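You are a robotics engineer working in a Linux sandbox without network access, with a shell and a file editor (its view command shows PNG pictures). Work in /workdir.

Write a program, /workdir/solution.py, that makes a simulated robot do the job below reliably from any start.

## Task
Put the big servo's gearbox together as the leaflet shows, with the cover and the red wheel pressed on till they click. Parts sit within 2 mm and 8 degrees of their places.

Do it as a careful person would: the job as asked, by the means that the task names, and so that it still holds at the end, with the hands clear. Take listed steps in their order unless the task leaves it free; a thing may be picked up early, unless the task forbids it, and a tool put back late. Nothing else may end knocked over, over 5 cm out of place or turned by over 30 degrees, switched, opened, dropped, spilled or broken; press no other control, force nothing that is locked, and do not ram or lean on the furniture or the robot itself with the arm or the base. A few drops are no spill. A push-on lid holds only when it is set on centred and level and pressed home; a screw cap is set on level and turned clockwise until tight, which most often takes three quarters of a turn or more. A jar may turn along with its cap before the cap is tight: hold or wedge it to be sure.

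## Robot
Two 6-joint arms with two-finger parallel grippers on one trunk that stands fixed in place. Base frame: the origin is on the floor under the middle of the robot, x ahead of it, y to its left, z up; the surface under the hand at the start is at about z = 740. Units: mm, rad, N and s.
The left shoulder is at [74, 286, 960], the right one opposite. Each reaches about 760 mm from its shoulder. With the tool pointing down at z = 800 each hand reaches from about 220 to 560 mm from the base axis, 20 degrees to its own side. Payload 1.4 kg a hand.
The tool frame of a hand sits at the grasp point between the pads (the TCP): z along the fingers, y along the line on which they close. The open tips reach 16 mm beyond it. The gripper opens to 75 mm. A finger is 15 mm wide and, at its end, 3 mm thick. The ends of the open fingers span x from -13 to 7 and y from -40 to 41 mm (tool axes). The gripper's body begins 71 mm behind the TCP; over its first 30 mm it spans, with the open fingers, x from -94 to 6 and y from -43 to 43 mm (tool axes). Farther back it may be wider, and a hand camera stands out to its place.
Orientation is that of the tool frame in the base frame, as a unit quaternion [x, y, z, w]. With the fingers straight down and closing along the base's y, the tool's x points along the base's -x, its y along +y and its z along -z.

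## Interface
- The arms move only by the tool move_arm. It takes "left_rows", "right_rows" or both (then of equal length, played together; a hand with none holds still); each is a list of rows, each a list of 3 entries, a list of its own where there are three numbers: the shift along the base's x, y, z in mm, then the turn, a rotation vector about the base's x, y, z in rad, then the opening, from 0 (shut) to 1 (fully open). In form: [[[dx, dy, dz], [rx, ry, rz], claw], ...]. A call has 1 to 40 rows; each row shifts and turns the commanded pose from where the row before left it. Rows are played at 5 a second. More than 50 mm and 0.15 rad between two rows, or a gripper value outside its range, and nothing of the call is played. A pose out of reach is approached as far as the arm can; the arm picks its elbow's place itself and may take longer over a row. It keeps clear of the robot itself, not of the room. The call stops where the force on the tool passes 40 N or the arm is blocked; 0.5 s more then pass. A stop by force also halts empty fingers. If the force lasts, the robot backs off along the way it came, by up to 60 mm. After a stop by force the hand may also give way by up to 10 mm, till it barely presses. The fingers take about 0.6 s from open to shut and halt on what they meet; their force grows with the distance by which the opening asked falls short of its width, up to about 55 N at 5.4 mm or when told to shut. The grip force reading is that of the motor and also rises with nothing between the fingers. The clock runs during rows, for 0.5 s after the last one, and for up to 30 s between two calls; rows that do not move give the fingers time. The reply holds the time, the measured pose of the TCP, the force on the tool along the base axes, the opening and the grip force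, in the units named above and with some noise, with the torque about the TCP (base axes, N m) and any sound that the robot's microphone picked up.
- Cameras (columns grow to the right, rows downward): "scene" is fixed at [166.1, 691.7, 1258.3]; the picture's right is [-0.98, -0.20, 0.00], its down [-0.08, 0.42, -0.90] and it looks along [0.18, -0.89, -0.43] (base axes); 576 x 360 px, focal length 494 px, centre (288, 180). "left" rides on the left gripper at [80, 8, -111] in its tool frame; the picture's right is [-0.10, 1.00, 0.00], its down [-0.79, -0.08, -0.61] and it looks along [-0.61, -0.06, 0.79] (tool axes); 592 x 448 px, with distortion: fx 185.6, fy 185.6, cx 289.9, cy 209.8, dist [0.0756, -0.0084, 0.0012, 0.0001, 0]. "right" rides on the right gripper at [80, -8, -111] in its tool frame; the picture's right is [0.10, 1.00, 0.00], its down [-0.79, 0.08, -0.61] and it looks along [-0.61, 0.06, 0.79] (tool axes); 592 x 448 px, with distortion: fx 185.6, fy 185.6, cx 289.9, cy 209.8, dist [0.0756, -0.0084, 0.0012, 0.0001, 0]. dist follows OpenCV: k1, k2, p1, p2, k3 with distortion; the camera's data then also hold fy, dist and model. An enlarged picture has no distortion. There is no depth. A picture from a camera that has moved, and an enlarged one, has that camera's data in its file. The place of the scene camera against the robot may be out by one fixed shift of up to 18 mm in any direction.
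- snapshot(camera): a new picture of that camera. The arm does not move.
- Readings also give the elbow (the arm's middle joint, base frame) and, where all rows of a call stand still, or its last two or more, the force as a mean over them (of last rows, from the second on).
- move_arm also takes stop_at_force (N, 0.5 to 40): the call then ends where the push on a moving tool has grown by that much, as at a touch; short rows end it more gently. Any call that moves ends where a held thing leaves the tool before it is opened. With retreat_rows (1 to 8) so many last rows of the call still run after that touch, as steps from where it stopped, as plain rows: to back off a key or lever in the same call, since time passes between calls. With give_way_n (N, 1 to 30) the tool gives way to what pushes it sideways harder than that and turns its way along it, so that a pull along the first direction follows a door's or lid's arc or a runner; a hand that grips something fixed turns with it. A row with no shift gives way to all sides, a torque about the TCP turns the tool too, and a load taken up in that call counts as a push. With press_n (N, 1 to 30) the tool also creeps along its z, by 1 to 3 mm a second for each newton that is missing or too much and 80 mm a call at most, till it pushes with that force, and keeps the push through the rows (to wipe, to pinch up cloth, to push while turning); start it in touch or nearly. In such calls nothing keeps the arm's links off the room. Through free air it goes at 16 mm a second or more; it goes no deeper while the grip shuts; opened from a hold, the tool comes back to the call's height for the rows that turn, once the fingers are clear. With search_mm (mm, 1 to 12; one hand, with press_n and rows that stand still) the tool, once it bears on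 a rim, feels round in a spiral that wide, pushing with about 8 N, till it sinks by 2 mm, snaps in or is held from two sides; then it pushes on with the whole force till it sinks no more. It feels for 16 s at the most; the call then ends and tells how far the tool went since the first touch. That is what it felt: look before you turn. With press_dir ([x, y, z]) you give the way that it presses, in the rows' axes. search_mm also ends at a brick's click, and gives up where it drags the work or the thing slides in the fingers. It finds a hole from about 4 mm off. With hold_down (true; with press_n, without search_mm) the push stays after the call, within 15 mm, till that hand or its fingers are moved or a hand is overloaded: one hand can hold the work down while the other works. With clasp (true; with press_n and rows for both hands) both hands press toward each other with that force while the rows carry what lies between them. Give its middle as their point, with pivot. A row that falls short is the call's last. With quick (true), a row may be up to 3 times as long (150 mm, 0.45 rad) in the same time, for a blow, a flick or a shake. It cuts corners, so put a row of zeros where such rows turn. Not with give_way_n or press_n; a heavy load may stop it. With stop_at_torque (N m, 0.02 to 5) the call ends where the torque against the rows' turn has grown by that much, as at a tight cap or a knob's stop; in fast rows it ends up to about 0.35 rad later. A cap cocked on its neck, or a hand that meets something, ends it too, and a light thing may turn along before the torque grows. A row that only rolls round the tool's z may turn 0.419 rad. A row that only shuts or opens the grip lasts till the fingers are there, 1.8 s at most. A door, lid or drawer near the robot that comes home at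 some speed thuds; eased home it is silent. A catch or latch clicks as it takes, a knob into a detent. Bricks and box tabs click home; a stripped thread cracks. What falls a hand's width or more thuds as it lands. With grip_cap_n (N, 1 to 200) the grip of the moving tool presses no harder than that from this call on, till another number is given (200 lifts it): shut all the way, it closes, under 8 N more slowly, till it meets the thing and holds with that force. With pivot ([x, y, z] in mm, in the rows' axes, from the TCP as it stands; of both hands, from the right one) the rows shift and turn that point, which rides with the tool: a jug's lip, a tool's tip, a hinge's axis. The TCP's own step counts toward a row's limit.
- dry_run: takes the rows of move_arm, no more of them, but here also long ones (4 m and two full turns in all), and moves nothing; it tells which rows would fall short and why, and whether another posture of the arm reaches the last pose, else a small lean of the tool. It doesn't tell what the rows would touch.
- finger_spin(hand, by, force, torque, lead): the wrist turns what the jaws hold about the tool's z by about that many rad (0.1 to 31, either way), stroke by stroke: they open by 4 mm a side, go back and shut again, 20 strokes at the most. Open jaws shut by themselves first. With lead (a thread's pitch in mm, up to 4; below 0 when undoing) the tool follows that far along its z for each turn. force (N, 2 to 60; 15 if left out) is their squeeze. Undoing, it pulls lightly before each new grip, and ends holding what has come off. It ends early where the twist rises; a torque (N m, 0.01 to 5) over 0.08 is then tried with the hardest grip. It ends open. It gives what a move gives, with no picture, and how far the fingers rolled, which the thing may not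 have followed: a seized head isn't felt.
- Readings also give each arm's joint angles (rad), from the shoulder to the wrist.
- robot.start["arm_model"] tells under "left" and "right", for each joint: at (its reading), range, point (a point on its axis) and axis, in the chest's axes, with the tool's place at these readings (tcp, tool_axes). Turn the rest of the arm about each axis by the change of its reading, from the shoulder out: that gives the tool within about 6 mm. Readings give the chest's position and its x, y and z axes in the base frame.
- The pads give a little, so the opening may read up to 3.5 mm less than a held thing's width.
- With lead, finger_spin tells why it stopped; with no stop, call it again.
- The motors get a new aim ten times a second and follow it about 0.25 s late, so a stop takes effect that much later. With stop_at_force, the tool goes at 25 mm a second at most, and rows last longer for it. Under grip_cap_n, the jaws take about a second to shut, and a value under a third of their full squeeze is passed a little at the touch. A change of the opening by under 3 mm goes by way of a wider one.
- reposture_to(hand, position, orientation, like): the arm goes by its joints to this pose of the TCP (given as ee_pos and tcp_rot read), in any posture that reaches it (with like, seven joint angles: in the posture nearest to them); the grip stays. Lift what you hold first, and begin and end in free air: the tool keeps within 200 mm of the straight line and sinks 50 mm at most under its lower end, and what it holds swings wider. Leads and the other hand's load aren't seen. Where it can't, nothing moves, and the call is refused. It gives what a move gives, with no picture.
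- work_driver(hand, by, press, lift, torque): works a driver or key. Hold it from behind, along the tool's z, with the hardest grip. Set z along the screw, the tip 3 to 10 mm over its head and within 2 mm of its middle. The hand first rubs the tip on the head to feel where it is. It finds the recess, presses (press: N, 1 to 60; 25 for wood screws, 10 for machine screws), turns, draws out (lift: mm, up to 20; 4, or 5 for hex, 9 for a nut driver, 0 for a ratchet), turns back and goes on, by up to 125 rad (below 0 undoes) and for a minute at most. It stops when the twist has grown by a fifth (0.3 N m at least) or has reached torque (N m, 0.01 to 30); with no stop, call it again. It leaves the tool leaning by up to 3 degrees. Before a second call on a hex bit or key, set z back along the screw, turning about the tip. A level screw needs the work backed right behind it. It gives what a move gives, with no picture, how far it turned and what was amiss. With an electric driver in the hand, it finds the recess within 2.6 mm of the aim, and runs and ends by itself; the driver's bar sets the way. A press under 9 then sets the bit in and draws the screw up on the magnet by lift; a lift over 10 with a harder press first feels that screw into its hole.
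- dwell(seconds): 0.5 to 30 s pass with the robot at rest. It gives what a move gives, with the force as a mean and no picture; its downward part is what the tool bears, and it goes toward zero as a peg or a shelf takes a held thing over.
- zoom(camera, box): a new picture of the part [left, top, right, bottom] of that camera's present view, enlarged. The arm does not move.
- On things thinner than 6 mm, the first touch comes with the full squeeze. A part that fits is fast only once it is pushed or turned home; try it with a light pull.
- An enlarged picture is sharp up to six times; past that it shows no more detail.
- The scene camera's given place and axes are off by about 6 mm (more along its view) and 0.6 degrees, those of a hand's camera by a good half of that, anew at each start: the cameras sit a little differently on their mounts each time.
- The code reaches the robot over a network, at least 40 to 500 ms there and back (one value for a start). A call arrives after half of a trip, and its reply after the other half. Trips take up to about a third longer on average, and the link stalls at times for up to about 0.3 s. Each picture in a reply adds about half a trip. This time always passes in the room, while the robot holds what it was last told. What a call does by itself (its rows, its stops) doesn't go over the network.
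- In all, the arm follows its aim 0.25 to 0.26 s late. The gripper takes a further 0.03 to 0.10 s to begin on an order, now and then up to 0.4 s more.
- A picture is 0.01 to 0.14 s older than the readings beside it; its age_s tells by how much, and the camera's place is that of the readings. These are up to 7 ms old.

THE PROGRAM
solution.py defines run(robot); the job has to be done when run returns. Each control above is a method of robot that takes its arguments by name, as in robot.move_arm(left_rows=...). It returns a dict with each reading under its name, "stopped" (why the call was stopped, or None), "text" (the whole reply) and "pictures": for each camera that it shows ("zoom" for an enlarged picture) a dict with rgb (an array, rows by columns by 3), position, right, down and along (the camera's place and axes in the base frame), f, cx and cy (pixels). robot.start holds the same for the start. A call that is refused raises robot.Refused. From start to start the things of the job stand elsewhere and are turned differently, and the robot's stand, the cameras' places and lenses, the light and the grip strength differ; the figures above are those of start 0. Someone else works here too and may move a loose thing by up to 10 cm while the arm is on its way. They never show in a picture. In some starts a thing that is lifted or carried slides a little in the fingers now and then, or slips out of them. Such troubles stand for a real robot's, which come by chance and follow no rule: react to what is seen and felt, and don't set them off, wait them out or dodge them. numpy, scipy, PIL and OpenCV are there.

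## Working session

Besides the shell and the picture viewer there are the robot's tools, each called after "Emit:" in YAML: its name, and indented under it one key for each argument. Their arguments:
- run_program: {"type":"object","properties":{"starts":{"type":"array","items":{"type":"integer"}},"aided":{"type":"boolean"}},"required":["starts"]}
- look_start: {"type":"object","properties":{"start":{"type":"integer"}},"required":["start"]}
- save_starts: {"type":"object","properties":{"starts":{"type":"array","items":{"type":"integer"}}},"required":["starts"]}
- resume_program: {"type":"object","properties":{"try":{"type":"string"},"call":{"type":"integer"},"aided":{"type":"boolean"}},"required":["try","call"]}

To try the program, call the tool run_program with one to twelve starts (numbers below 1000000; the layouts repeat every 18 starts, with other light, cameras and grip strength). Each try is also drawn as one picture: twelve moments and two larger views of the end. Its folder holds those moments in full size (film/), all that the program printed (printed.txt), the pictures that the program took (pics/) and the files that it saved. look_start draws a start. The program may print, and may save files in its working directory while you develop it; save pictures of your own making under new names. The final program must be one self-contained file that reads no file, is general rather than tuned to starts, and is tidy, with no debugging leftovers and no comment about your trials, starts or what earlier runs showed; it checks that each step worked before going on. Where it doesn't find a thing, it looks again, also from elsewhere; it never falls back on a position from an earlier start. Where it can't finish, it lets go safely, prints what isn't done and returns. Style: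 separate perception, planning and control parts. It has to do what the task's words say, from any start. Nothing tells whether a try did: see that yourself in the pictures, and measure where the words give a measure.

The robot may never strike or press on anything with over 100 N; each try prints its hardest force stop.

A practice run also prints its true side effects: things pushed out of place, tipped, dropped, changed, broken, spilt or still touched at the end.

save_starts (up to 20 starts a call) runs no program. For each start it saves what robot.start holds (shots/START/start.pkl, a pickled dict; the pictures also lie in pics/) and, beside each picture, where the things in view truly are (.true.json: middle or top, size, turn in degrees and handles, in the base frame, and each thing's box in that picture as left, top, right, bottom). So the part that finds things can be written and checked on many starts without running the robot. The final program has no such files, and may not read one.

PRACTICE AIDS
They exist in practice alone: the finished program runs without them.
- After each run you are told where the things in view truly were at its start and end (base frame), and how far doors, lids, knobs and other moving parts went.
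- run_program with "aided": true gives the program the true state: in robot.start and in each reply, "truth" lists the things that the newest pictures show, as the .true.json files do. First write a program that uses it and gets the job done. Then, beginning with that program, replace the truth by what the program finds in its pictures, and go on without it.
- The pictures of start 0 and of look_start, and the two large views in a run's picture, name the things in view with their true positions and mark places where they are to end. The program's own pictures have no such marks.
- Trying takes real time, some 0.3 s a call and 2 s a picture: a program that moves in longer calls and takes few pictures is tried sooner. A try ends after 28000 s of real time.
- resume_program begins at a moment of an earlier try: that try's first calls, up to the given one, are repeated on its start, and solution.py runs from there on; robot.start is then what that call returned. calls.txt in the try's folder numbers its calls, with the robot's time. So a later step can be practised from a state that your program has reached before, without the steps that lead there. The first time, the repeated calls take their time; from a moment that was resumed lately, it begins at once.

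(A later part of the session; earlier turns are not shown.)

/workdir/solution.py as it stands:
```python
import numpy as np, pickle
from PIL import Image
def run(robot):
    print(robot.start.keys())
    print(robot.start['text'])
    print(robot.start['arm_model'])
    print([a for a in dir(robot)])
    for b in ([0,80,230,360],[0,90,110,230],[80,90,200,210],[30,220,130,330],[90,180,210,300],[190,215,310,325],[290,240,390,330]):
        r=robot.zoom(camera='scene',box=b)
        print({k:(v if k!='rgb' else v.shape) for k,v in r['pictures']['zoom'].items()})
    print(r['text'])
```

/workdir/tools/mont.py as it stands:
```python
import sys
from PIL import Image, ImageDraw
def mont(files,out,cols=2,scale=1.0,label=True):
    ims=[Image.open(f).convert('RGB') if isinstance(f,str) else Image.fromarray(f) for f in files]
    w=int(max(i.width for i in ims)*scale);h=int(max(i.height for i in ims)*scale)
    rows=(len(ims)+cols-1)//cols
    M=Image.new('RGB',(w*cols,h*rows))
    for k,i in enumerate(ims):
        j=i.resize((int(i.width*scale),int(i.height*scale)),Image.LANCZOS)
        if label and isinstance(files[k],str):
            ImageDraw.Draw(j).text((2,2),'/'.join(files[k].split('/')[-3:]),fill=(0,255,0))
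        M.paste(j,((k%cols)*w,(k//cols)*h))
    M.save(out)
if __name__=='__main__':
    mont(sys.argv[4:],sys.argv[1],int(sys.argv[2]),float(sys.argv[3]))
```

View /workdir/view/b.png

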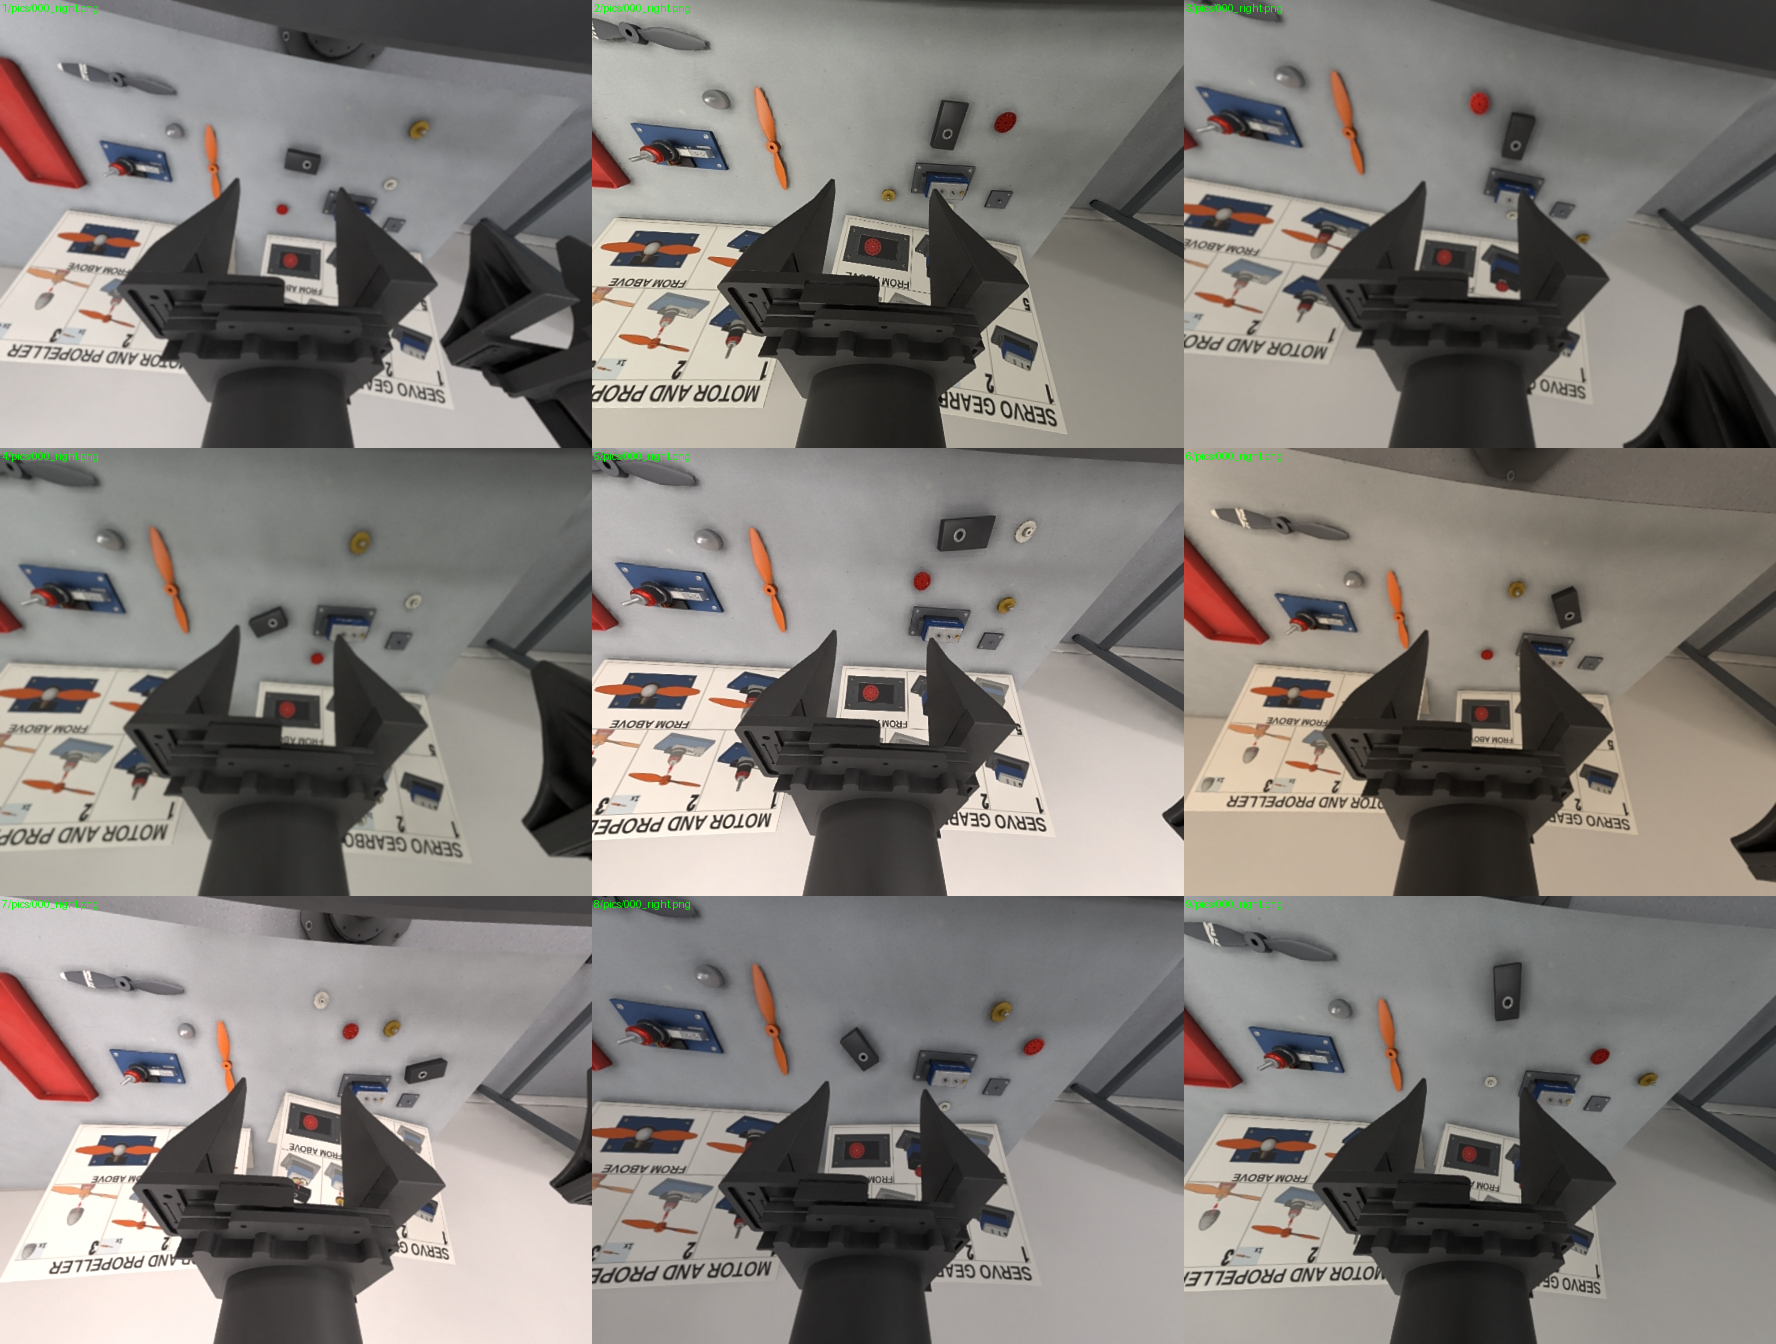

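View /workdir/view/c.png

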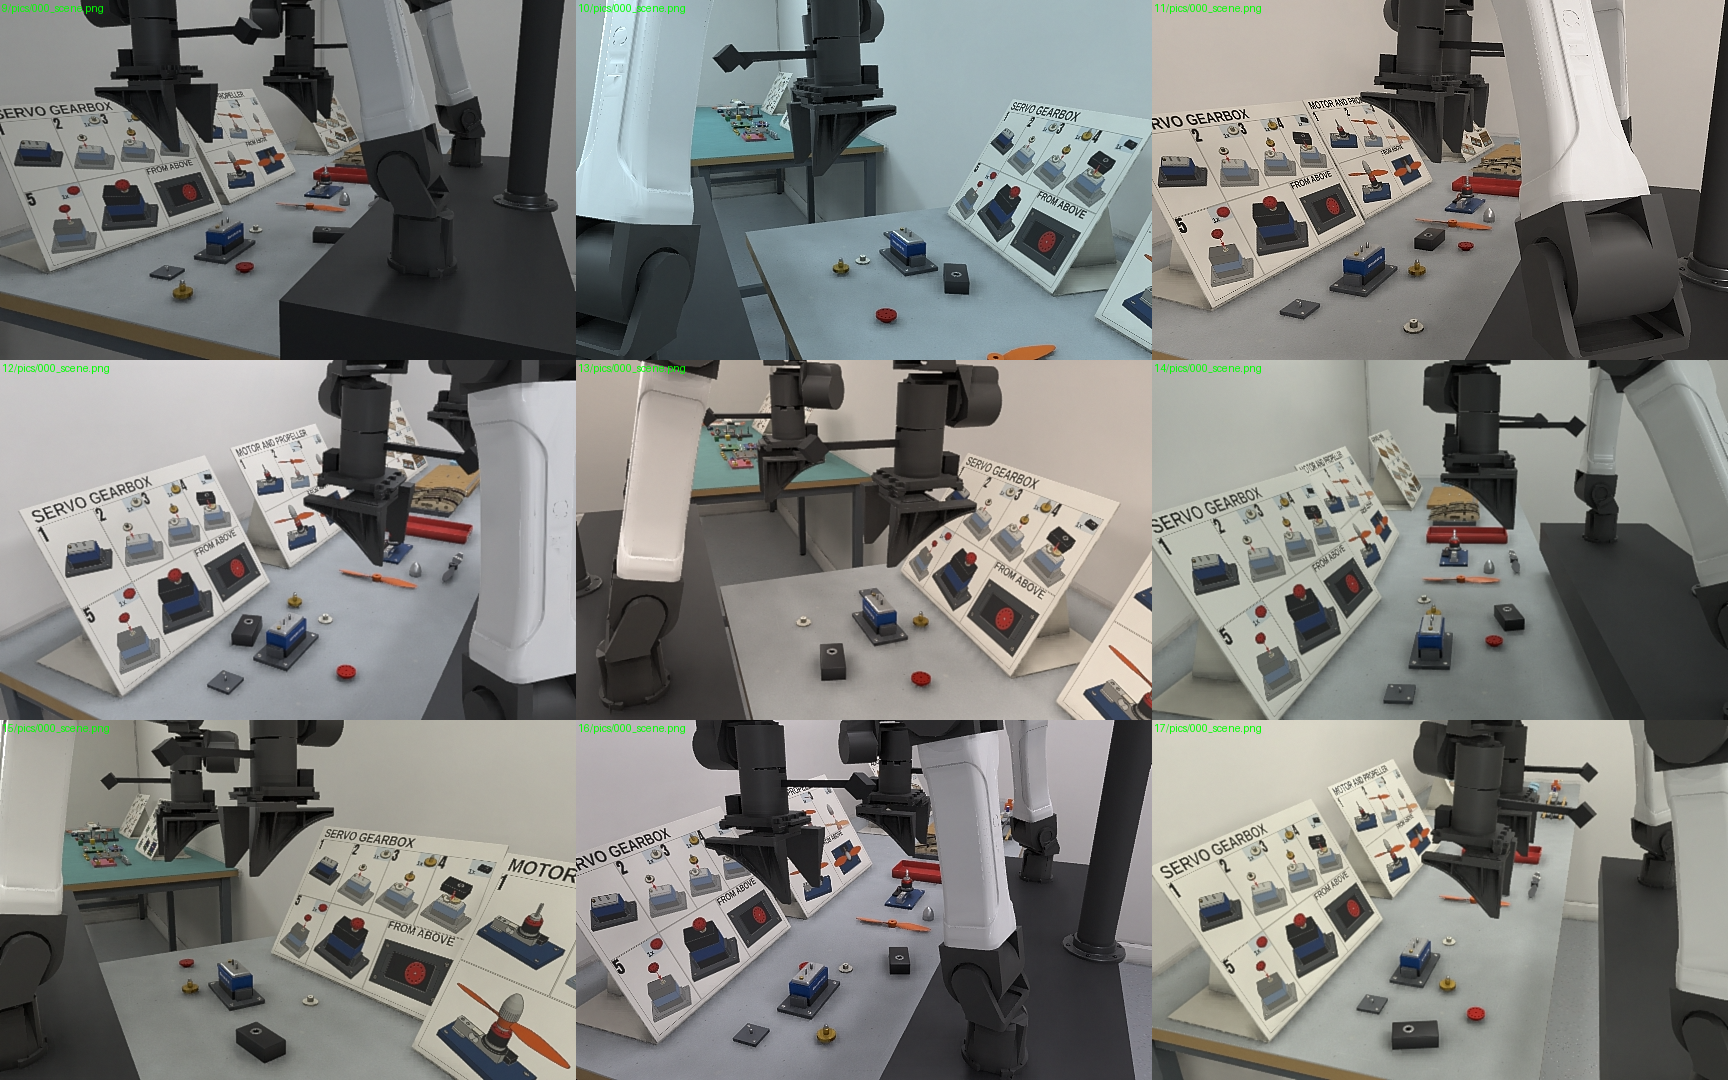

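```bash
cd /workdir; cat > tools/lib0.py <<'E'
import numpy as np, pickle, cv2, time
from scipy.spatial.transform import Rotation as Rot
np.set_printoptions(precision=2,suppress=True,linewidth=200)
DOWN=np.array([[-1.,0,0],[0,1,0],[0,0,-1]])
def Rz(a): return Rot.from_rotvec([0,0,a]).as_matrix()
LOG=[]
def log(tag,r):
    d={k:v for k,v in r.items() if k not in('pictures',)}
    d['pictures']={c:{k:v for k,v in p.items() if k!='rgb'} for c,p in r.get('pictures',{}).items()}
    d['tag']=tag
    LOG.append(d); pickle.dump(LOG,open('log.pkl','wb'))
class Arm:
    def __init__(s,robot,side):
        s.robot=robot; s.side=side; s.r=robot.start
        s.cp=s.p.copy(); s.cR=s.R.copy(); s.claw=min(1,s.r[side+'_grip_width']/75)
    @property
    def p(s): return np.array(s.r[s.side+'_ee_pos'],float)
    @property
    def R(s): return Rot.from_quat(s.r[s.side+'_tcp_rot']).as_matrix()
    def rows(s,rows,tag='',**kw):
        s.r=s.robot.move_arm(**{s.side+'_rows':rows},**kw); log(tag,s.r)
        for d,w,c in rows:
            s.cp=s.cp+np.array(d); s.cR=Rot.from_rotvec(w).as_matrix()@s.cR; s.claw=c
        print(tag,'t',s.r['time'],'p',s.p,'err',s.p-s.cp,'rerr',np.degrees(Rot.from_matrix(s.R@s.cR.T).as_rotvec()),'F',s.r[s.side+'_wrist_force'],'w',s.r[s.side+'_grip_width'],s.r[s.side+'_grasp_force'],s.r['stopped'],list(s.r['pictures']))
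        return s.r
    def go(s,p,R=None,claw=None,step=30,tag='go',hold=0,**kw):
        R=s.cR if R is None else R; claw=s.claw if claw is None else claw
        d=np.array(p,float)-s.cp; w=Rot.from_matrix(R@s.cR.T).as_rotvec()
        n=int(max(1,np.ceil(np.linalg.norm(d)/step),np.ceil(np.linalg.norm(w)/0.12)))
        return s.rows([[list(d/n),list(w/n),claw]]*n+[[[0,0,0],[0,0,0],claw]]*hold,tag,**kw)
def proj(pic,P):
    R=np.array([pic['right'],pic['down'],pic['along']]); q=(np.atleast_2d(P)-pic['position'])@R.T
    x=q[:,:2]/q[:,2:]
    if 'dist' in pic:
        k1,k2,p1,p2,k3=pic['dist']; r2=(x**2).sum(1,keepdims=True)
        x=x*(1+k1*r2+k2*r2**2+k3*r2**3)+np.c_[2*p1*x[:,0]*x[:,1]+p2*(r2[:,0]+2*x[:,0]**2),p1*(r2[:,0]+2*x[:,1]**2)+2*p2*x[:,0]*x[:,1]]
    return x*pic['f']+[pic['cx'],pic['cy']]
def back(pic,uv,z):
    K=np.array([[pic['f'],0,pic['cx']],[0,pic['f'],pic['cy']],[0,0,1]])
    x=cv2.undistortPoints(np.array(uv,float).reshape(-1,1,2),K,np.array(pic.get('dist',[0,0,0,0,0]),float)).reshape(-1,2)
    d=np.c_[x,np.ones(len(x))]@np.array([pic['right'],pic['down'],pic['along']])
    return pic['position']+d*((z-pic['position'][2])/d[:,2:])
E
python3 - <<'E'
import sys; sys.path.insert(0,'tools')
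from lib0 import *
d=pickle.load(open('shots/0/start.pkl','rb'))
p=d['pictures']['scene']
print(back(p,[[254,245]],785), back(p,[[214,304]],746))
p=d['pictures']['right']
print(back(p,[[392,170]],785), back(p,[[510,74],[270,140],[328,191]],746))
print(p.keys())
E
cat tools/lib0.py > solution.py; cat >> solution.py <<'E'
def zoomat(robot,a,u,v,z,tag):
    w,h=592/z,448/z
    r=robot.zoom(camera=a.side,box=[u-w/2,v-h/2,u+w/2,v+h/2]); log(tag,r); print(r['text'][-100:],{k:v for k,v in r['pictures']['zoom'].items() if k!='rgb'})
    return r
def run(robot):
    L=Arm(robot,'left'); A=Arm(robot,'right')
    r=L.go([280,260,980],DOWN); print(r['text'])
    A.go([385,-15,900],DOWN)
    zoomat(robot,A,290,160,3,'z')
    A.go([385,-15,850],DOWN)
    zoomat(robot,A,290,170,3,'z')
    A.go([385,-15,825],DOWN)
    zoomat(robot,A,290,180,3,'z')
    zoomat(robot,A,290,180,6,'z')
    r=robot.zoom(camera='scene',box=[190,190,310,290]); log('scene',r)
    for i in range(3): A.go(A.cp+[1,0,0])
    for i in range(3): A.go(A.cp+[-1,0,0])
    r=robot.dwell(seconds=1); print(r['text'])
E
```

```text
[[370.93 -18.8  785.  ]] [[405.44 101.48 746.  ]]
[[384.69 -16.53 785.  ]] [[ 246.31  103.57  746.  ]
 [ 365.82 -234.62  746.  ]
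 [ 460.72 -105.23  746.  ]]
dict_keys(['position', 'right', 'down', 'along', 'f', 'cx', 'cy', 'fy', 'dist', 'model', 'age_s', 'rgb'])
```

Emit:
run_program:
  starts: [0]
  aided: true

```text
start 0: the program ran to its end; ended at 19 s after 16 calls; force stops 0; side effects: none; picture: runs/003_start0/film.png
truly, at the start (base frame, mm): nylon gear middle [366.0, -244.0, 746.0], turned -35.0 degrees; output gear middle [247.0, 86.0, 753.0], turned -68.0 degrees; gear cover middle [244.0, -28.0, 751.0], turned 28.0 degrees; servo wheel middle [459.0, -116.0, 745.0], turned -132.0 degrees; new propeller middle [345.0, -350.0, 746.0], turned 0.0 degrees; spinner nut middle [280.0, -415.0, 755.0], turned -90.0 degrees; cracked propeller middle [215.0, -490.0, 746.0], turned -90.0 degrees; leaflet middle [659.0, -6.0, 873.0], turned -103.0 degrees
truly, at the end (base frame, mm): nylon gear middle [366.0, -244.0, 746.0], turned -35.0 degrees; output gear middle [247.0, 86.0, 753.0], turned -68.0 degrees; gear cover middle [244.0, -28.0, 751.0], turned 28.0 degrees; servo wheel middle [459.0, -116.0, 745.0], turned -132.0 degrees; leaflet middle [659.0, -6.0, 873.0], turned -103.0 degrees; new propeller middle [345.0, -350.0, 746.0], turned 0.0 degrees; spinner nut middle [280.0, -415.0, 755.0], turned -90.0 degrees
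7, 'cy': 372.6, 'age_s': 0.035}
go t 6.9 p [381.2 -16.1 863.2] err [-3.8 -1.1 13.2] rerr [0.46 0.34 0.57] F [-0.6, -0.4, 0.1] w 74.8 0.0 None []
3.07 times; it has an f, cx and cy of its own {'position': array([304. , -24.7, 971.3]), 'right': array([-0.11,  0.99,  0.02]), 'down': array([0.78, 0.07, 0.62]), 'along': array([ 0.61,  0.08, -0.78]), 'f': 569.0, 'cx': 295.7, 'cy': 343.2, 'age_s': 0.032}
go t 8.6 p [383.9 -14.1 838.8] err [-1.1  0.9 13.8] rerr [ 0.8  -0.    0.57] F [0.5, -0.5, 1.5] w 74.8 0.1 None []
3.06 times; it has an f, cx and cy of its own {'position': array([304.6, -24.2, 947.1]), 'right': array([-0.11,  0.99,  0.02]), 'down': array([0.78, 0.07, 0.62]), 'along': array([ 0.61,  0.08, -0.78]), 'f': 568.5, 'cx': 295.7, 'cy': 313.6, 'age_s': 0.036}
6.04 times; it has an f, cx and cy of its own {'position': array([304.6, -24.1, 947. ]), 'right': array([-0.11,  0.99,  0.02]), 'down': array([0.78, 0.07, 0.62]), 'along': array([ 0.61,  0.08, -0.78]), 'f': 1120.8, 'cx': 295.4, 'cy': 403.4, 'age_s': 0.017}
go t 11.4 p [385.9 -12.9 837.1] err [-0.1  2.1 12.1] rerr [ 1.15 -0.34  0.46] F [-1.3, -1.5, 1.3] w 74.8 0.1 None []
go t 12.5 p [385.3 -13.5 835.2] err [-1.7  1.5 10.2] rerr [ 0.92 -0.23  0.46] F [-2.6, -0.8, -0.3] w 74.8 0.1 None []
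go t 13.6 p [385.  -14.3 832.9] err [-3.   0.7  7.9] rerr [0.69 0.11 0.46] F [-1.6, -1.3, 0.4] w 74.8 0.1 None []
go t 14.7 p [385.1 -14.3 832.8] err [-1.9  0.7  7.8] rerr [0.69 0.11 0.46] F [-2.7, -0.9, -0.5] w 74.8 0.0 None []
go t 15.9 p [384.9 -13.8 832.8] err [-1.1  1.2  7.8] rerr [ 0.8  -0.    0.46] F [-1.5, -1.5, 0.0] w 74.8 0.1 None []
go t 16.9 p [384.7 -13.3 832.9] err [-0.3  1.7  7.9] rerr [ 0.8  -0.    0.57] F [-0.7, -0.9, 0.4] w 74.8 0.0 None []
time: 18.8
left_ee_pos: [281.6, 261.0, 979.9]
left_tcp_rot: [-0.004, 1.0, 0.007, -0.007]
left_wrist_force: [2.1, -0.4, 0.6]
left_mean force: [1.65, -0.59, 0.83]
left_ft_torque: [0.02, 0.03, 0.0]
left_grip_width: 75.0
left_grasp_force: 0.0
left_joint angles: [0.152, 0.0, 0.0, 1.827, 1.33, 1.581, 0.159]
left_elbow: [78.5, 296.6, 1225.5]
right_ee_pos: [384.7, -13.3, 832.8]
right_tcp_rot: [-0.005, 1.0, 0.007, 0.0]
right_wrist_force: [-0.6, -0.7, 0.7]
right_mean force: [-0.71, -0.7, 0.65]
right_ft_torque: [0.03, 0.06, 0.03]
right_grip_width: 74.8
right_grasp_force: 0.1
right_joint angles: [0.658, 0.86, 0.0, 1.185, 1.087, 1.56, 0.648]
right_elbow: [232.5, -163.9, 1134.1]
chest position: [-0.1, 0.2, 959.9]
chest axes: [[1.0, 0.0, 0.0], [0.0, 1.0, 0.0], [0.0, 0.0, 1.0]]
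```

```bash
cd /workdir; cut -c1-250 runs/003_start0/printed.txt | head -24; ls runs/003_start0 runs/003_start0/pics; cat runs/003_start0/calls.txt | cut -c1-200; python3 tools/mont.py view/a.png 3 1 runs/003_start0/pics/0*zoom.png
```

```text
go t 2.4 p [281.3 259.9 981.3] err [ 1.3 -0.1  1.3] rerr [1.03 1.03 1.72] F [1.8, 0.6, 1.0] w 75.0 0.1 None []
time: 2.4
left_ee_pos: [281.3, 259.9, 981.3]
left_tcp_rot: [-0.015, 1.0, 0.009, -0.009]
left_wrist_force: [1.8, 0.6, 1.0]
left_ft_torque: [0.0, 0.0, 0.04]
left_grip_width: 75.0
left_grasp_force: 0.1
left_joint angles: [0.154, 0.002, 0.0, 1.822, 1.337, 1.585, 0.183]
left_elbow: [78.5, 296.6, 1225.5]
right_ee_pos: [336.3, -204.4, 979.4]
right_tcp_rot: [-0.005, 1.0, 0.007, -0.001]
right_wrist_force: [0.0, -0.4, 0.2]
right_ft_torque: [-0.01, -0.01, 0.01]
right_grip_width: 74.8
right_grasp_force: 0.1
right_joint angles: [0.284, 0.237, 0.0, 1.562, 1.34, 1.557, 0.274]
right_elbow: [138.5, -278.0, 1220.4]
left joints allow a turn about the tool's z of: [2.269, -1.92]
chest position: [-0.1, 0.2, 959.9]
chest axes: [[1.0, 0.0, 0.0], [0.0, 1.0, 0.0], [0.0, 0.0, 1.0]]
go t 4.9 p [384.2 -14.2 904.3] err [-0.8  0.8  4.3] rerr [ 1.26 -0.34  1.15] F [-3.7, -2.2, -1.7] w 74.8 0.0 None []
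3.06 times; it has an f, cx and cy of its own {'position': array([ 302.9,  -26.3, 1015.4]), 'right': array([-0.11,  0.99,  0.02]), 'down': array([0.78, 0.08, 0.62]), 'along': array([ 0.61,  0.08, -0.79]), 'f': 568.6, 'cx': 295.7, 'cy': 372.6, 'age_s'
go t 6.9 p [381.2 -16.1 863.2] err [-3.8 -1.1 13.2] rerr [0.46 0.34 0.57] F [-0.6, -0.4, 0.1] w 74.8 0.0 None []
runs/003_start0:
calls.txt
film
film.png
log.pkl
pics
printed.txt
solution.py

runs/003_start0/pics:
000_left.json
000_left.png
000_right.json
000_right.png
000_scene.json
000_scene.png
003_zoom.json
003_zoom.png
006_zoom.json
006_zoom.png
008_zoom.json
008_zoom.png
009_zoom.json
009_zoom.png
010_zoom.json
010_zoom.png
1 2.4 s move_arm
2 4.9 s move_arm
3 5.4 s zoom
4 6.9 s move_arm
5 7.3 s zoom
6 8.6 s move_arm
7 9.0 s zoom
8 9.6 s zoom
9 10.1 s zoom
10 11.4 s move_arm
11 12.5 s move_arm
12 13.6 s move_arm
13 14.7 s move_arm
14 15.9 s move_arm
15 16.9 s move_arm
16 18.8 s dwell
```

View /workdir/view/a.png

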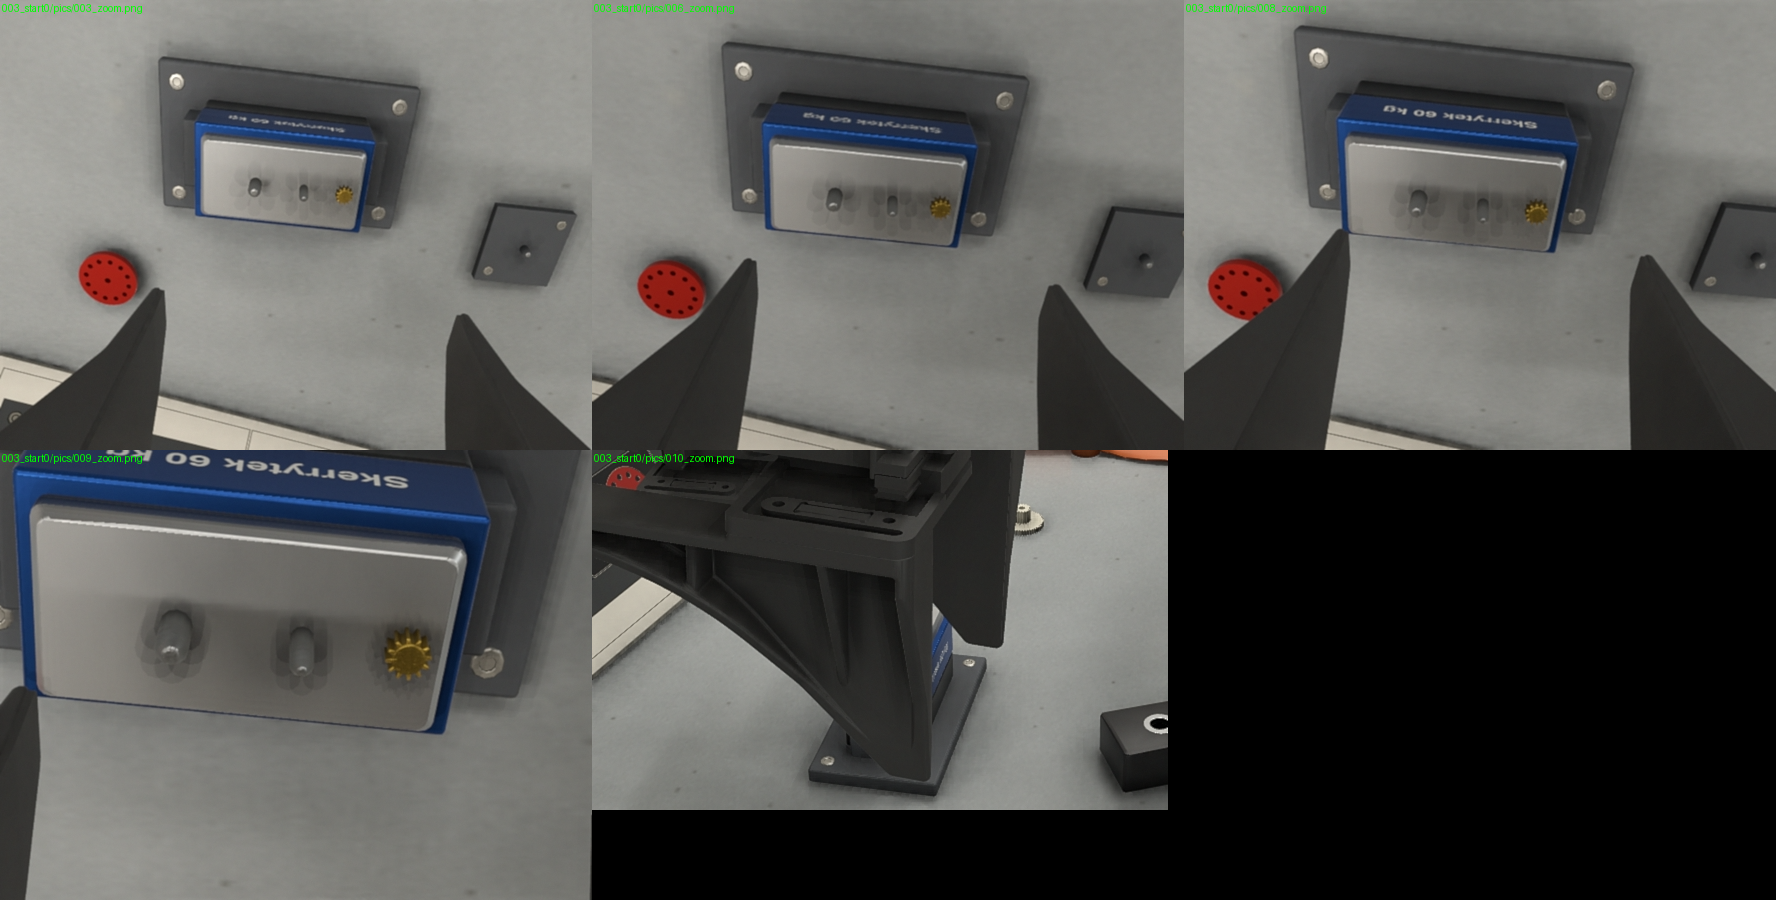

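```bash
cd /workdir; cat tools/lib0.py > solution.py; cat >> solution.py <<'E'
def run(robot):
    L=Arm(robot,'left'); A=Arm(robot,'right')
    r=L.go([280,260,980],DOWN)
    A.go([385,-15,900],DOWN)
    A.go([385,-15,850],DOWN)
    for i in range(3):
        A.r=robot.dwell(seconds=1); print('dwell',A.p)
    for i in range(4): A.go(A.cp,tag='zero')
    A.go(A.cp,tag='zero10',hold=10)
    A.go(A.cp,tag='zero10',hold=10)
    for ax in range(3):
      for sg in (1,-1):
        d=np.zeros(3); d[ax]=sg
        for i in range(8): A.go(A.cp+d,tag='step%d%+d'%(ax,sg))
    A.go([385,-15,900],DOWN)
    A.go([385,-15,850],DOWN,step=3,tag='slow')
    A.go([385,-15,900],DOWN,step=3,tag='slow')
    A.go([385,-15,850],DOWN,hold=15,tag='hold')
    A.go([385,-15,900],DOWN,hold=15,tag='hold')
    A.go([345,-15,850],DOWN,hold=15,tag='hold')
    A.go([385,-15,850],DOWN,hold=15,tag='hold')
    A.go([385,-55,850],DOWN,hold=15,tag='hold')
    A.go([385,-15,850],DOWN,hold=15,tag='hold')
E
```

```text
(no output)
```

Emit:
run_program:
  starts: [0]
  aided: true

```text
start 0: the program ran to its end; ended at 114 s after 69 calls; force stops 0; side effects: none; picture: runs/004_start0/film.png
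truly, at the start (base frame, mm): nylon gear middle [366.0, -244.0, 746.0], turned -35.0 degrees; output gear middle [247.0, 86.0, 753.0], turned -68.0 degrees; gear cover middle [244.0, -28.0, 751.0], turned 28.0 degrees; servo wheel middle [459.0, -116.0, 745.0], turned -132.0 degrees; new propeller middle [345.0, -350.0, 746.0], turned 0.0 degrees; spinner nut middle [280.0, -415.0, 755.0], turned -90.0 degrees; cracked propeller middle [215.0, -490.0, 746.0], turned -90.0 degrees; leaflet middle [659.0, -6.0, 873.0], turned -103.0 degrees
truly, at the end (base frame, mm): nylon gear middle [366.0, -244.0, 746.0], turned -35.0 degrees; output gear middle [247.0, 86.0, 753.0], turned -68.0 degrees; gear cover middle [244.0, -28.0, 751.0], turned 28.0 degrees; servo wheel middle [459.0, -116.0, 745.0], turned -132.0 degrees; leaflet middle [659.0, -6.0, 873.0], turned -103.0 degrees; new propeller middle [345.0, -350.0, 746.0], turned 0.0 degrees; spinner nut middle [280.0, -415.0, 755.0], turned -90.0 degrees
0.4] w 74.8 0.0 None []
step2+1 t 64.8 p [384.5 -12.1 852.8] err [-0.5  2.9 -2.2] rerr [0.34 0.46 0.23] F [1.2, 1.1, -0.3] w 74.8 0.1 None []
step2+1 t 66.0 p [384.4 -12.2 852.8] err [-0.6  2.8 -3.2] rerr [0.34 0.34 0.23] F [1.3, 0.3, 0.5] w 74.8 0.1 None []
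step2+1 t 67.0 p [384.3 -12.3 852.9] err [-0.7  2.7 -4.1] rerr [0.34 0.34 0.23] F [0.9, -0.2, -0.1] w 74.8 0.1 None []
step2+1 t 68.2 p [384.3 -12.4 852.8] err [-0.7  2.6 -5.2] rerr [0.34 0.46 0.23] F [0.7, -1.1, -0.9] w 74.8 0.1 None []
step2-1 t 69.3 p [384.3 -12.4 852.9] err [-0.7  2.6 -4.1] rerr [0.34 0.46 0.23] F [0.8, 0.1, -0.6] w 74.8 0.1 None []
step2-1 t 70.5 p [384.5 -12.2 852.8] err [-0.5  2.8 -3.2] rerr [0.34 0.34 0.23] F [0.3, 1.5, -0.8] w 74.8 0.1 None []
step2-1 t 71.6 p [384.6 -12.2 852.7] err [-0.4  2.8 -2.3] rerr [0.46 0.34 0.23] F [1.6, 0.8, -0.5] w 74.8 0.1 None []
step2-1 t 72.8 p [384.5 -12.1 852.6] err [-0.5  2.9 -1.4] rerr [0.46 0.34 0.23] F [2.1, 2.0, -0.4] w 74.8 0.1 None []
step2-1 t 73.9 p [384.5 -12.3 852.4] err [-0.5  2.7 -0.6] rerr [0.34 0.34 0.23] F [0.7, 1.2, 0.0] w 74.8 0.0 None []
step2-1 t 75.0 p [384.4 -12.1 852.3] err [-0.6  2.9  0.3] rerr [0.34 0.34 0.23] F [1.3, 1.0, -0.2] w 74.8 0.1 None []
step2-1 t 76.1 p [384.3 -12.1 852.3] err [-0.7  2.9  1.3] rerr [0.34 0.34 0.23] F [1.4, 0.7, 0.2] w 74.8 0.1 None []
step2-1 t 77.3 p [384.1 -12.1 852.4] err [-0.9  2.9  2.4] rerr [0.34 0.34 0.23] F [1.2, 1.0, 0.3] w 74.8 0.1 None []
go t 78.5 p [384.9 -11.7 885.3] err [ -0.1   3.3 -14.7] rerr [-0.    0.8   0.34] F [-0.4, 0.6, -1.5] w 74.8 0.1 None []
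slow t 82.8 p [385.1 -11.6 855. ] err [0.1 3.4 5. ] rerr [0.34 0.34 0.23] F [1.9, 0.9, 0.9] w 74.8 0.0 None []
slow t 87.2 p [381.2 -15.3 886. ] err [ -3.8  -0.3 -14. ] rerr [-0.69  1.72  0.23] F [-0.6, -1.1, -1.5] w 74.8 0.1 None []
hold t 91.5 p [385.1 -12.3 852.9] err [0.1 2.7 2.9] rerr [0.34 0.34 0.11] F [1.7, 1.7, 0.0] w 74.8 0.1 None []
hold t 95.8 p [381.5 -15.2 886.8] err [ -3.5  -0.2 -13.2] rerr [-0.57  1.6   0.23] F [0.3, 0.0, -1.9] w 74.8 0.0 None []
hold t 100.3 p [343.8 -17.  840.5] err [-1.2 -2.  -9.5] rerr [-0.92  1.83  0.57] F [2.7, 2.9, -0.8] w 74.8 0.0 None []
hold t 104.7 p [384.7 -12.7 855. ] err [-0.3  2.3  5. ] rerr [ 0.8  -0.34 -0.57] F [-3.1, -2.4, 0.0] w 74.8 0.1 None []
hold t 109.0 p [382.9 -54.4 842.6] err [-2.1  0.6 -7.4] rerr [-0.57  1.6  -0.57] F [2.9, 0.8, -0.3] w 74.8 0.0 None []
hold t 113.3 p [385.2 -13.1 856. ] err [0.2 1.9 6. ] rerr [ 0.69 -0.34  0.69] F [-2.8, -2.5, -0.7] w 74.8 0.0 None []
```

```bash
cd /workdir; cut -c1-150 runs/004_start0/printed.txt | sed 's/ w 7.*//'
```

```text
go t 2.4 p [281.1 259.3 980.7] err [ 1.1 -0.7  0.7] rerr [1.15 1.03 1.49] F [1.8, 0.6, 1.0]
go t 4.9 p [384.2 -13.9 904.3] err [-0.8  1.1  4.3] rerr [ 1.26 -0.34  1.15] F [-3.5, -2.8, -1.7]
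go t 6.3 p [381.8 -16.1 862.5] err [-3.2 -1.1 12.5] rerr [0.46 0.34 0.57] F [-0.1, -0.4, 1.5]
dwell [385.5 -13.3 861.6]
dwell [385.1 -13.1 861.3]
dwell [385.  -13.2 861.1]
zero t 13.2 p [385.1 -13.5 861.2] err [ 0.1  1.5 11.2] rerr [ 1.15 -0.46  0.57] F [-0.1, 0.8, 1.0]
zero t 14.3 p [385.  -13.5 861.1] err [ 0.   1.5 11.1] rerr [ 1.15 -0.46  0.57] F [0.1, 0.8, 0.4]
zero t 15.4 p [385.  -13.6 860.9] err [ 0.   1.4 10.9] rerr [ 1.15 -0.34  0.57] F [-1.0, -0.2, 0.5]
zero t 16.5 p [384.9 -13.6 860.8] err [-0.1  1.4 10.8] rerr [ 1.03 -0.34  0.57] F [0.1, 0.3, 0.4]
zero10 t 19.6 p [384.8 -13.7 860.4] err [-0.2  1.3 10.4] rerr [ 1.03 -0.34  0.57] F [0.0, -0.3, 0.9]
zero10 t 22.9 p [384.6 -13.9 860. ] err [-0.4  1.1 10. ] rerr [ 1.03 -0.23  0.57] F [1.0, 0.6, 1.7]
step0+1 t 24.0 p [384.7 -14.1 859.9] err [-1.3  0.9  9.9] rerr [ 0.92 -0.23  0.57] F [-0.5, -0.5, 0.6]
step0+1 t 25.2 p [384.7 -14.4 859.8] err [-2.3  0.6  9.8] rerr [ 0.92 -0.23  0.46] F [-1.5, -1.9, 0.3]
step0+1 t 26.5 p [384.7 -14.9 858. ] err [-3.3  0.1  8. ] rerr [ 0.69 -0.    0.46] F [-3.1, -3.3, -0.1]
step0+1 t 27.6 p [384.6 -15.3 856.3] err [-4.4 -0.3  6.3] rerr [0.57 0.23 0.46] F [-3.5, -3.4, 0.0]
step0+1 t 28.8 p [386.8 -14.1 856.8] err [-3.2  0.9  6.8] rerr [ 0.8  -0.11  0.46] F [-3.9, -2.7, 0.0]
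step0+1 t 29.9 p [388.3 -13.  856.3] err [-2.7  2.   6.3] rerr [ 0.92 -0.23  0.46] F [-2.9, -2.7, -0.3]
step0+1 t 31.1 p [388.4 -13.  856.3] err [-3.6  2.   6.3] rerr [ 0.92 -0.23  0.46] F [-3.5, -3.4, -0.9]
step0+1 t 32.3 p [390.4 -11.6 856.7] err [-2.6  3.4  6.7] rerr [ 1.03 -0.34  0.46] F [-3.5, -1.6, 0.5]
step0-1 t 33.4 p [390.3 -11.7 856.8] err [-1.7  3.3  6.8] rerr [ 1.03 -0.34  0.46] F [-3.2, -1.5, 0.5]
step0-1 t 34.5 p [390.4 -11.6 856.8] err [-0.6  3.4  6.8] rerr [ 1.03 -0.34  0.46] F [-3.0, -2.3, -0.6]
step0-1 t 35.6 p [390.6 -11.2 856.8] err [0.6 3.8 6.8] rerr [ 1.15 -0.46  0.46] F [-1.0, -0.7, 0.7]
step0-1 t 36.7 p [390.5 -11.2 856.8] err [1.5 3.8 6.8] rerr [ 1.15 -0.46  0.46] F [-0.2, -0.2, 0.5]
step0-1 t 37.8 p [390.4 -10.9 856.7] err [2.4 4.1 6.7] rerr [ 1.15 -0.46  0.46] F [1.3, 0.5, 1.1]
step0-1 t 38.9 p [388.9 -11.5 855.5] err [1.9 3.5 5.5] rerr [ 0.92 -0.23  0.46] F [1.1, 0.7, 0.8]
step0-1 t 40.0 p [388.8 -11.6 855.4] err [2.8 3.4 5.4] rerr [ 0.92 -0.23  0.46] F [1.4, 1.1, -0.3]
step0-1 t 41.2 p [386.  -13.3 853. ] err [1.  1.7 3. ] rerr [0.46 0.34 0.46] F [2.0, 0.9, 0.9]
step1+1 t 42.3 p [385.8 -13.2 853. ] err [0.8 0.8 3. ] rerr [0.46 0.34 0.57] F [1.3, 1.3, -0.3]
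step1+1 t 43.4 p [385.5 -12.9 852.9] err [0.5 0.1 2.9] rerr [0.46 0.34 0.57] F [1.8, 1.1, 0.4]
step1+1 t 44.6 p [385.  -12.6 852.8] err [ 0.  -0.6  2.8] rerr [0.46 0.34 0.46] F [-0.3, -0.3, -0.8]
step1+1 t 45.7 p [384.9 -12.5 852.7] err [-0.1 -1.5  2.7] rerr [0.34 0.34 0.46] F [-1.6, -1.4, 0.1]
step1+1 t 46.8 p [384.8 -12.5 852.8] err [-0.2 -2.5  2.8] rerr [0.34 0.34 0.46] F [-1.7, -1.8, 0.3]
step1+1 t 48.0 p [384.6 -12.2 852.8] err [-0.4 -3.2  2.8] rerr [0.34 0.34 0.34] F [-2.3, -1.3, -0.6]
step1+1 t 49.1 p [383.6 -10.9 853. ] err [-1.4 -2.9  3. ] rerr [0.34 0.34 0.46] F [-3.1, -1.7, -0.9]
step1+1 t 50.2 p [383.6  -9.5 853.3] err [-1.4 -2.5  3.3] rerr [0.46 0.34 0.46] F [-4.0, -3.2, -0.8]
step1-1 t 51.3 p [383.9  -9.1 853.8] err [-1.1 -1.1  3.8] rerr [0.57 0.23 0.46] F [-2.1, -2.4, 0.1]
step1-1 t 52.4 p [384.2  -9.  853.8] err [-0.8  0.   3.8] rerr [0.57 0.11 0.46] F [-0.5, -0.7, -0.5]
step1-1 t 53.6 p [384.3  -9.1 853.8] err [-0.7  0.9  3.8] rerr [0.57 0.11 0.46] F [0.5, -0.3, -0.4]
step1-1 t 54.6 p [385.   -9.3 853.7] err [0.  1.7 3.7] rerr [0.57 0.11 0.46] F [0.4, 0.2, 0.2]
step1-1 t 55.7 p [385.7  -9.9 853.8] err [0.7 2.1 3.8] rerr [0.57 0.11 0.34] F [1.5, -0.5, 0.3]
step1-1 t 56.9 p [385.7  -9.9 853.7] err [0.7 3.1 3.7] rerr [0.57 0.11 0.34] F [0.4, 0.4, 0.7]
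step1-1 t 58.0 p [385.8 -10.  853.7] err [0.8 4.  3.7] rerr [0.57 0.11 0.23] F [1.5, 2.4, 0.7]
step1-1 t 59.2 p [385.2 -11.1 852.9] err [0.2 3.9 2.9] rerr [0.46 0.23 0.23] F [2.1, 1.2, 1.1]
step2+1 t 60.3 p [384.7 -11.3 852.7] err [-0.3  3.7  1.7] rerr [0.46 0.34 0.23] F [1.4, 1.4, 0.2]
step2+1 t 61.5 p [384.7 -11.5 852.7] err [-0.3  3.5  0.7] rerr [0.46 0.34 0.23] F [0.6, 1.3, 0.4]
step2+1 t 62.5 p [384.7 -11.6 852.6] err [-0.3  3.4 -0.4] rerr [0.46 0.34 0.23] F [1.7, 2.1, 0.9]
step2+1 t 63.6 p [384.6 -11.9 852.7] err [-0.4  3.1 -1.3] rerr [0.34 0.46 0.23] F [1.2, 1.6, 0.4]
step2+1 t 64.8 p [384.5 -12.1 852.8] err [-0.5  2.9 -2.2] rerr [0.34 0.46 0.23] F [1.2, 1.1, -0.3]
step2+1 t 66.0 p [384.4 -12.2 852.8] err [-0.6  2.8 -3.2] rerr [0.34 0.34 0.23] F [1.3, 0.3, 0.5]
step2+1 t 67.0 p [384.3 -12.3 852.9] err [-0.7  2.7 -4.1] rerr [0.34 0.34 0.23] F [0.9, -0.2, -0.1]
step2+1 t 68.2 p [384.3 -12.4 852.8] err [-0.7  2.6 -5.2] rerr [0.34 0.46 0.23] F [0.7, -1.1, -0.9]
step2-1 t 69.3 p [384.3 -12.4 852.9] err [-0.7  2.6 -4.1] rerr [0.34 0.46 0.23] F [0.8, 0.1, -0.6]
step2-1 t 70.5 p [384.5 -12.2 852.8] err [-0.5  2.8 -3.2] rerr [0.34 0.34 0.23] F [0.3, 1.5, -0.8]
step2-1 t 71.6 p [384.6 -12.2 852.7] err [-0.4  2.8 -2.3] rerr [0.46 0.34 0.23] F [1.6, 0.8, -0.5]
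step2-1 t 72.8 p [384.5 -12.1 852.6] err [-0.5  2.9 -1.4] rerr [0.46 0.34 0.23] F [2.1, 2.0, -0.4]
step2-1 t 73.9 p [384.5 -12.3 852.4] err [-0.5  2.7 -0.6] rerr [0.34 0.34 0.23] F [0.7, 1.2, 0.0]
step2-1 t 75.0 p [384.4 -12.1 852.3] err [-0.6  2.9  0.3] rerr [0.34 0.34 0.23] F [1.3, 1.0, -0.2]
step2-1 t 76.1 p [384.3 -12.1 852.3] err [-0.7  2.9  1.3] rerr [0.34 0.34 0.23] F [1.4, 0.7, 0.2]
step2-1 t 77.3 p [384.1 -12.1 852.4] err [-0.9  2.9  2.4] rerr [0.34 0.34 0.23] F [1.2, 1.0, 0.3]
go t 78.5 p [384.9 -11.7 885.3] err [ -0.1   3.3 -14.7] rerr [-0.    0.8   0.34] F [-0.4, 0.6, -1.5]
slow t 82.8 p [385.1 -11.6 855. ] err [0.1 3.4 5. ] rerr [0.34 0.34 0.23] F [1.9, 0.9, 0.9]
slow t 87.2 p [381.2 -15.3 886. ] err [ -3.8  -0.3 -14. ] rerr [-0.69  1.72  0.23] F [-0.6, -1.1, -1.5]
hold t 91.5 p [385.1 -12.3 852.9] err [0.1 2.7 2.9] rerr [0.34 0.34 0.11] F [1.7, 1.7, 0.0]
hold t 95.8 p [381.5 -15.2 886.8] err [ -3.5  -0.2 -13.2] rerr [-0.57  1.6   0.23] F [0.3, 0.0, -1.9]
hold t 100.3 p [343.8 -17.  840.5] err [-1.2 -2.  -9.5] rerr [-0.92  1.83  0.57] F [2.7, 2.9, -0.8]
hold t 104.7 p [384.7 -12.7 855. ] err [-0.3  2.3  5. ] rerr [ 0.8  -0.34 -0.57] F [-3.1, -2.4, 0.0]
hold t 109.0 p [382.9 -54.4 842.6] err [-2.1  0.6 -7.4] rerr [-0.57  1.6  -0.57] F [2.9, 0.8, -0.3]
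hold t 113.3 p [385.2 -13.1 856. ] err [0.2 1.9 6. ] rerr [ 0.69 -0.34  0.69] F [-2.8, -2.5, -0.7]
```

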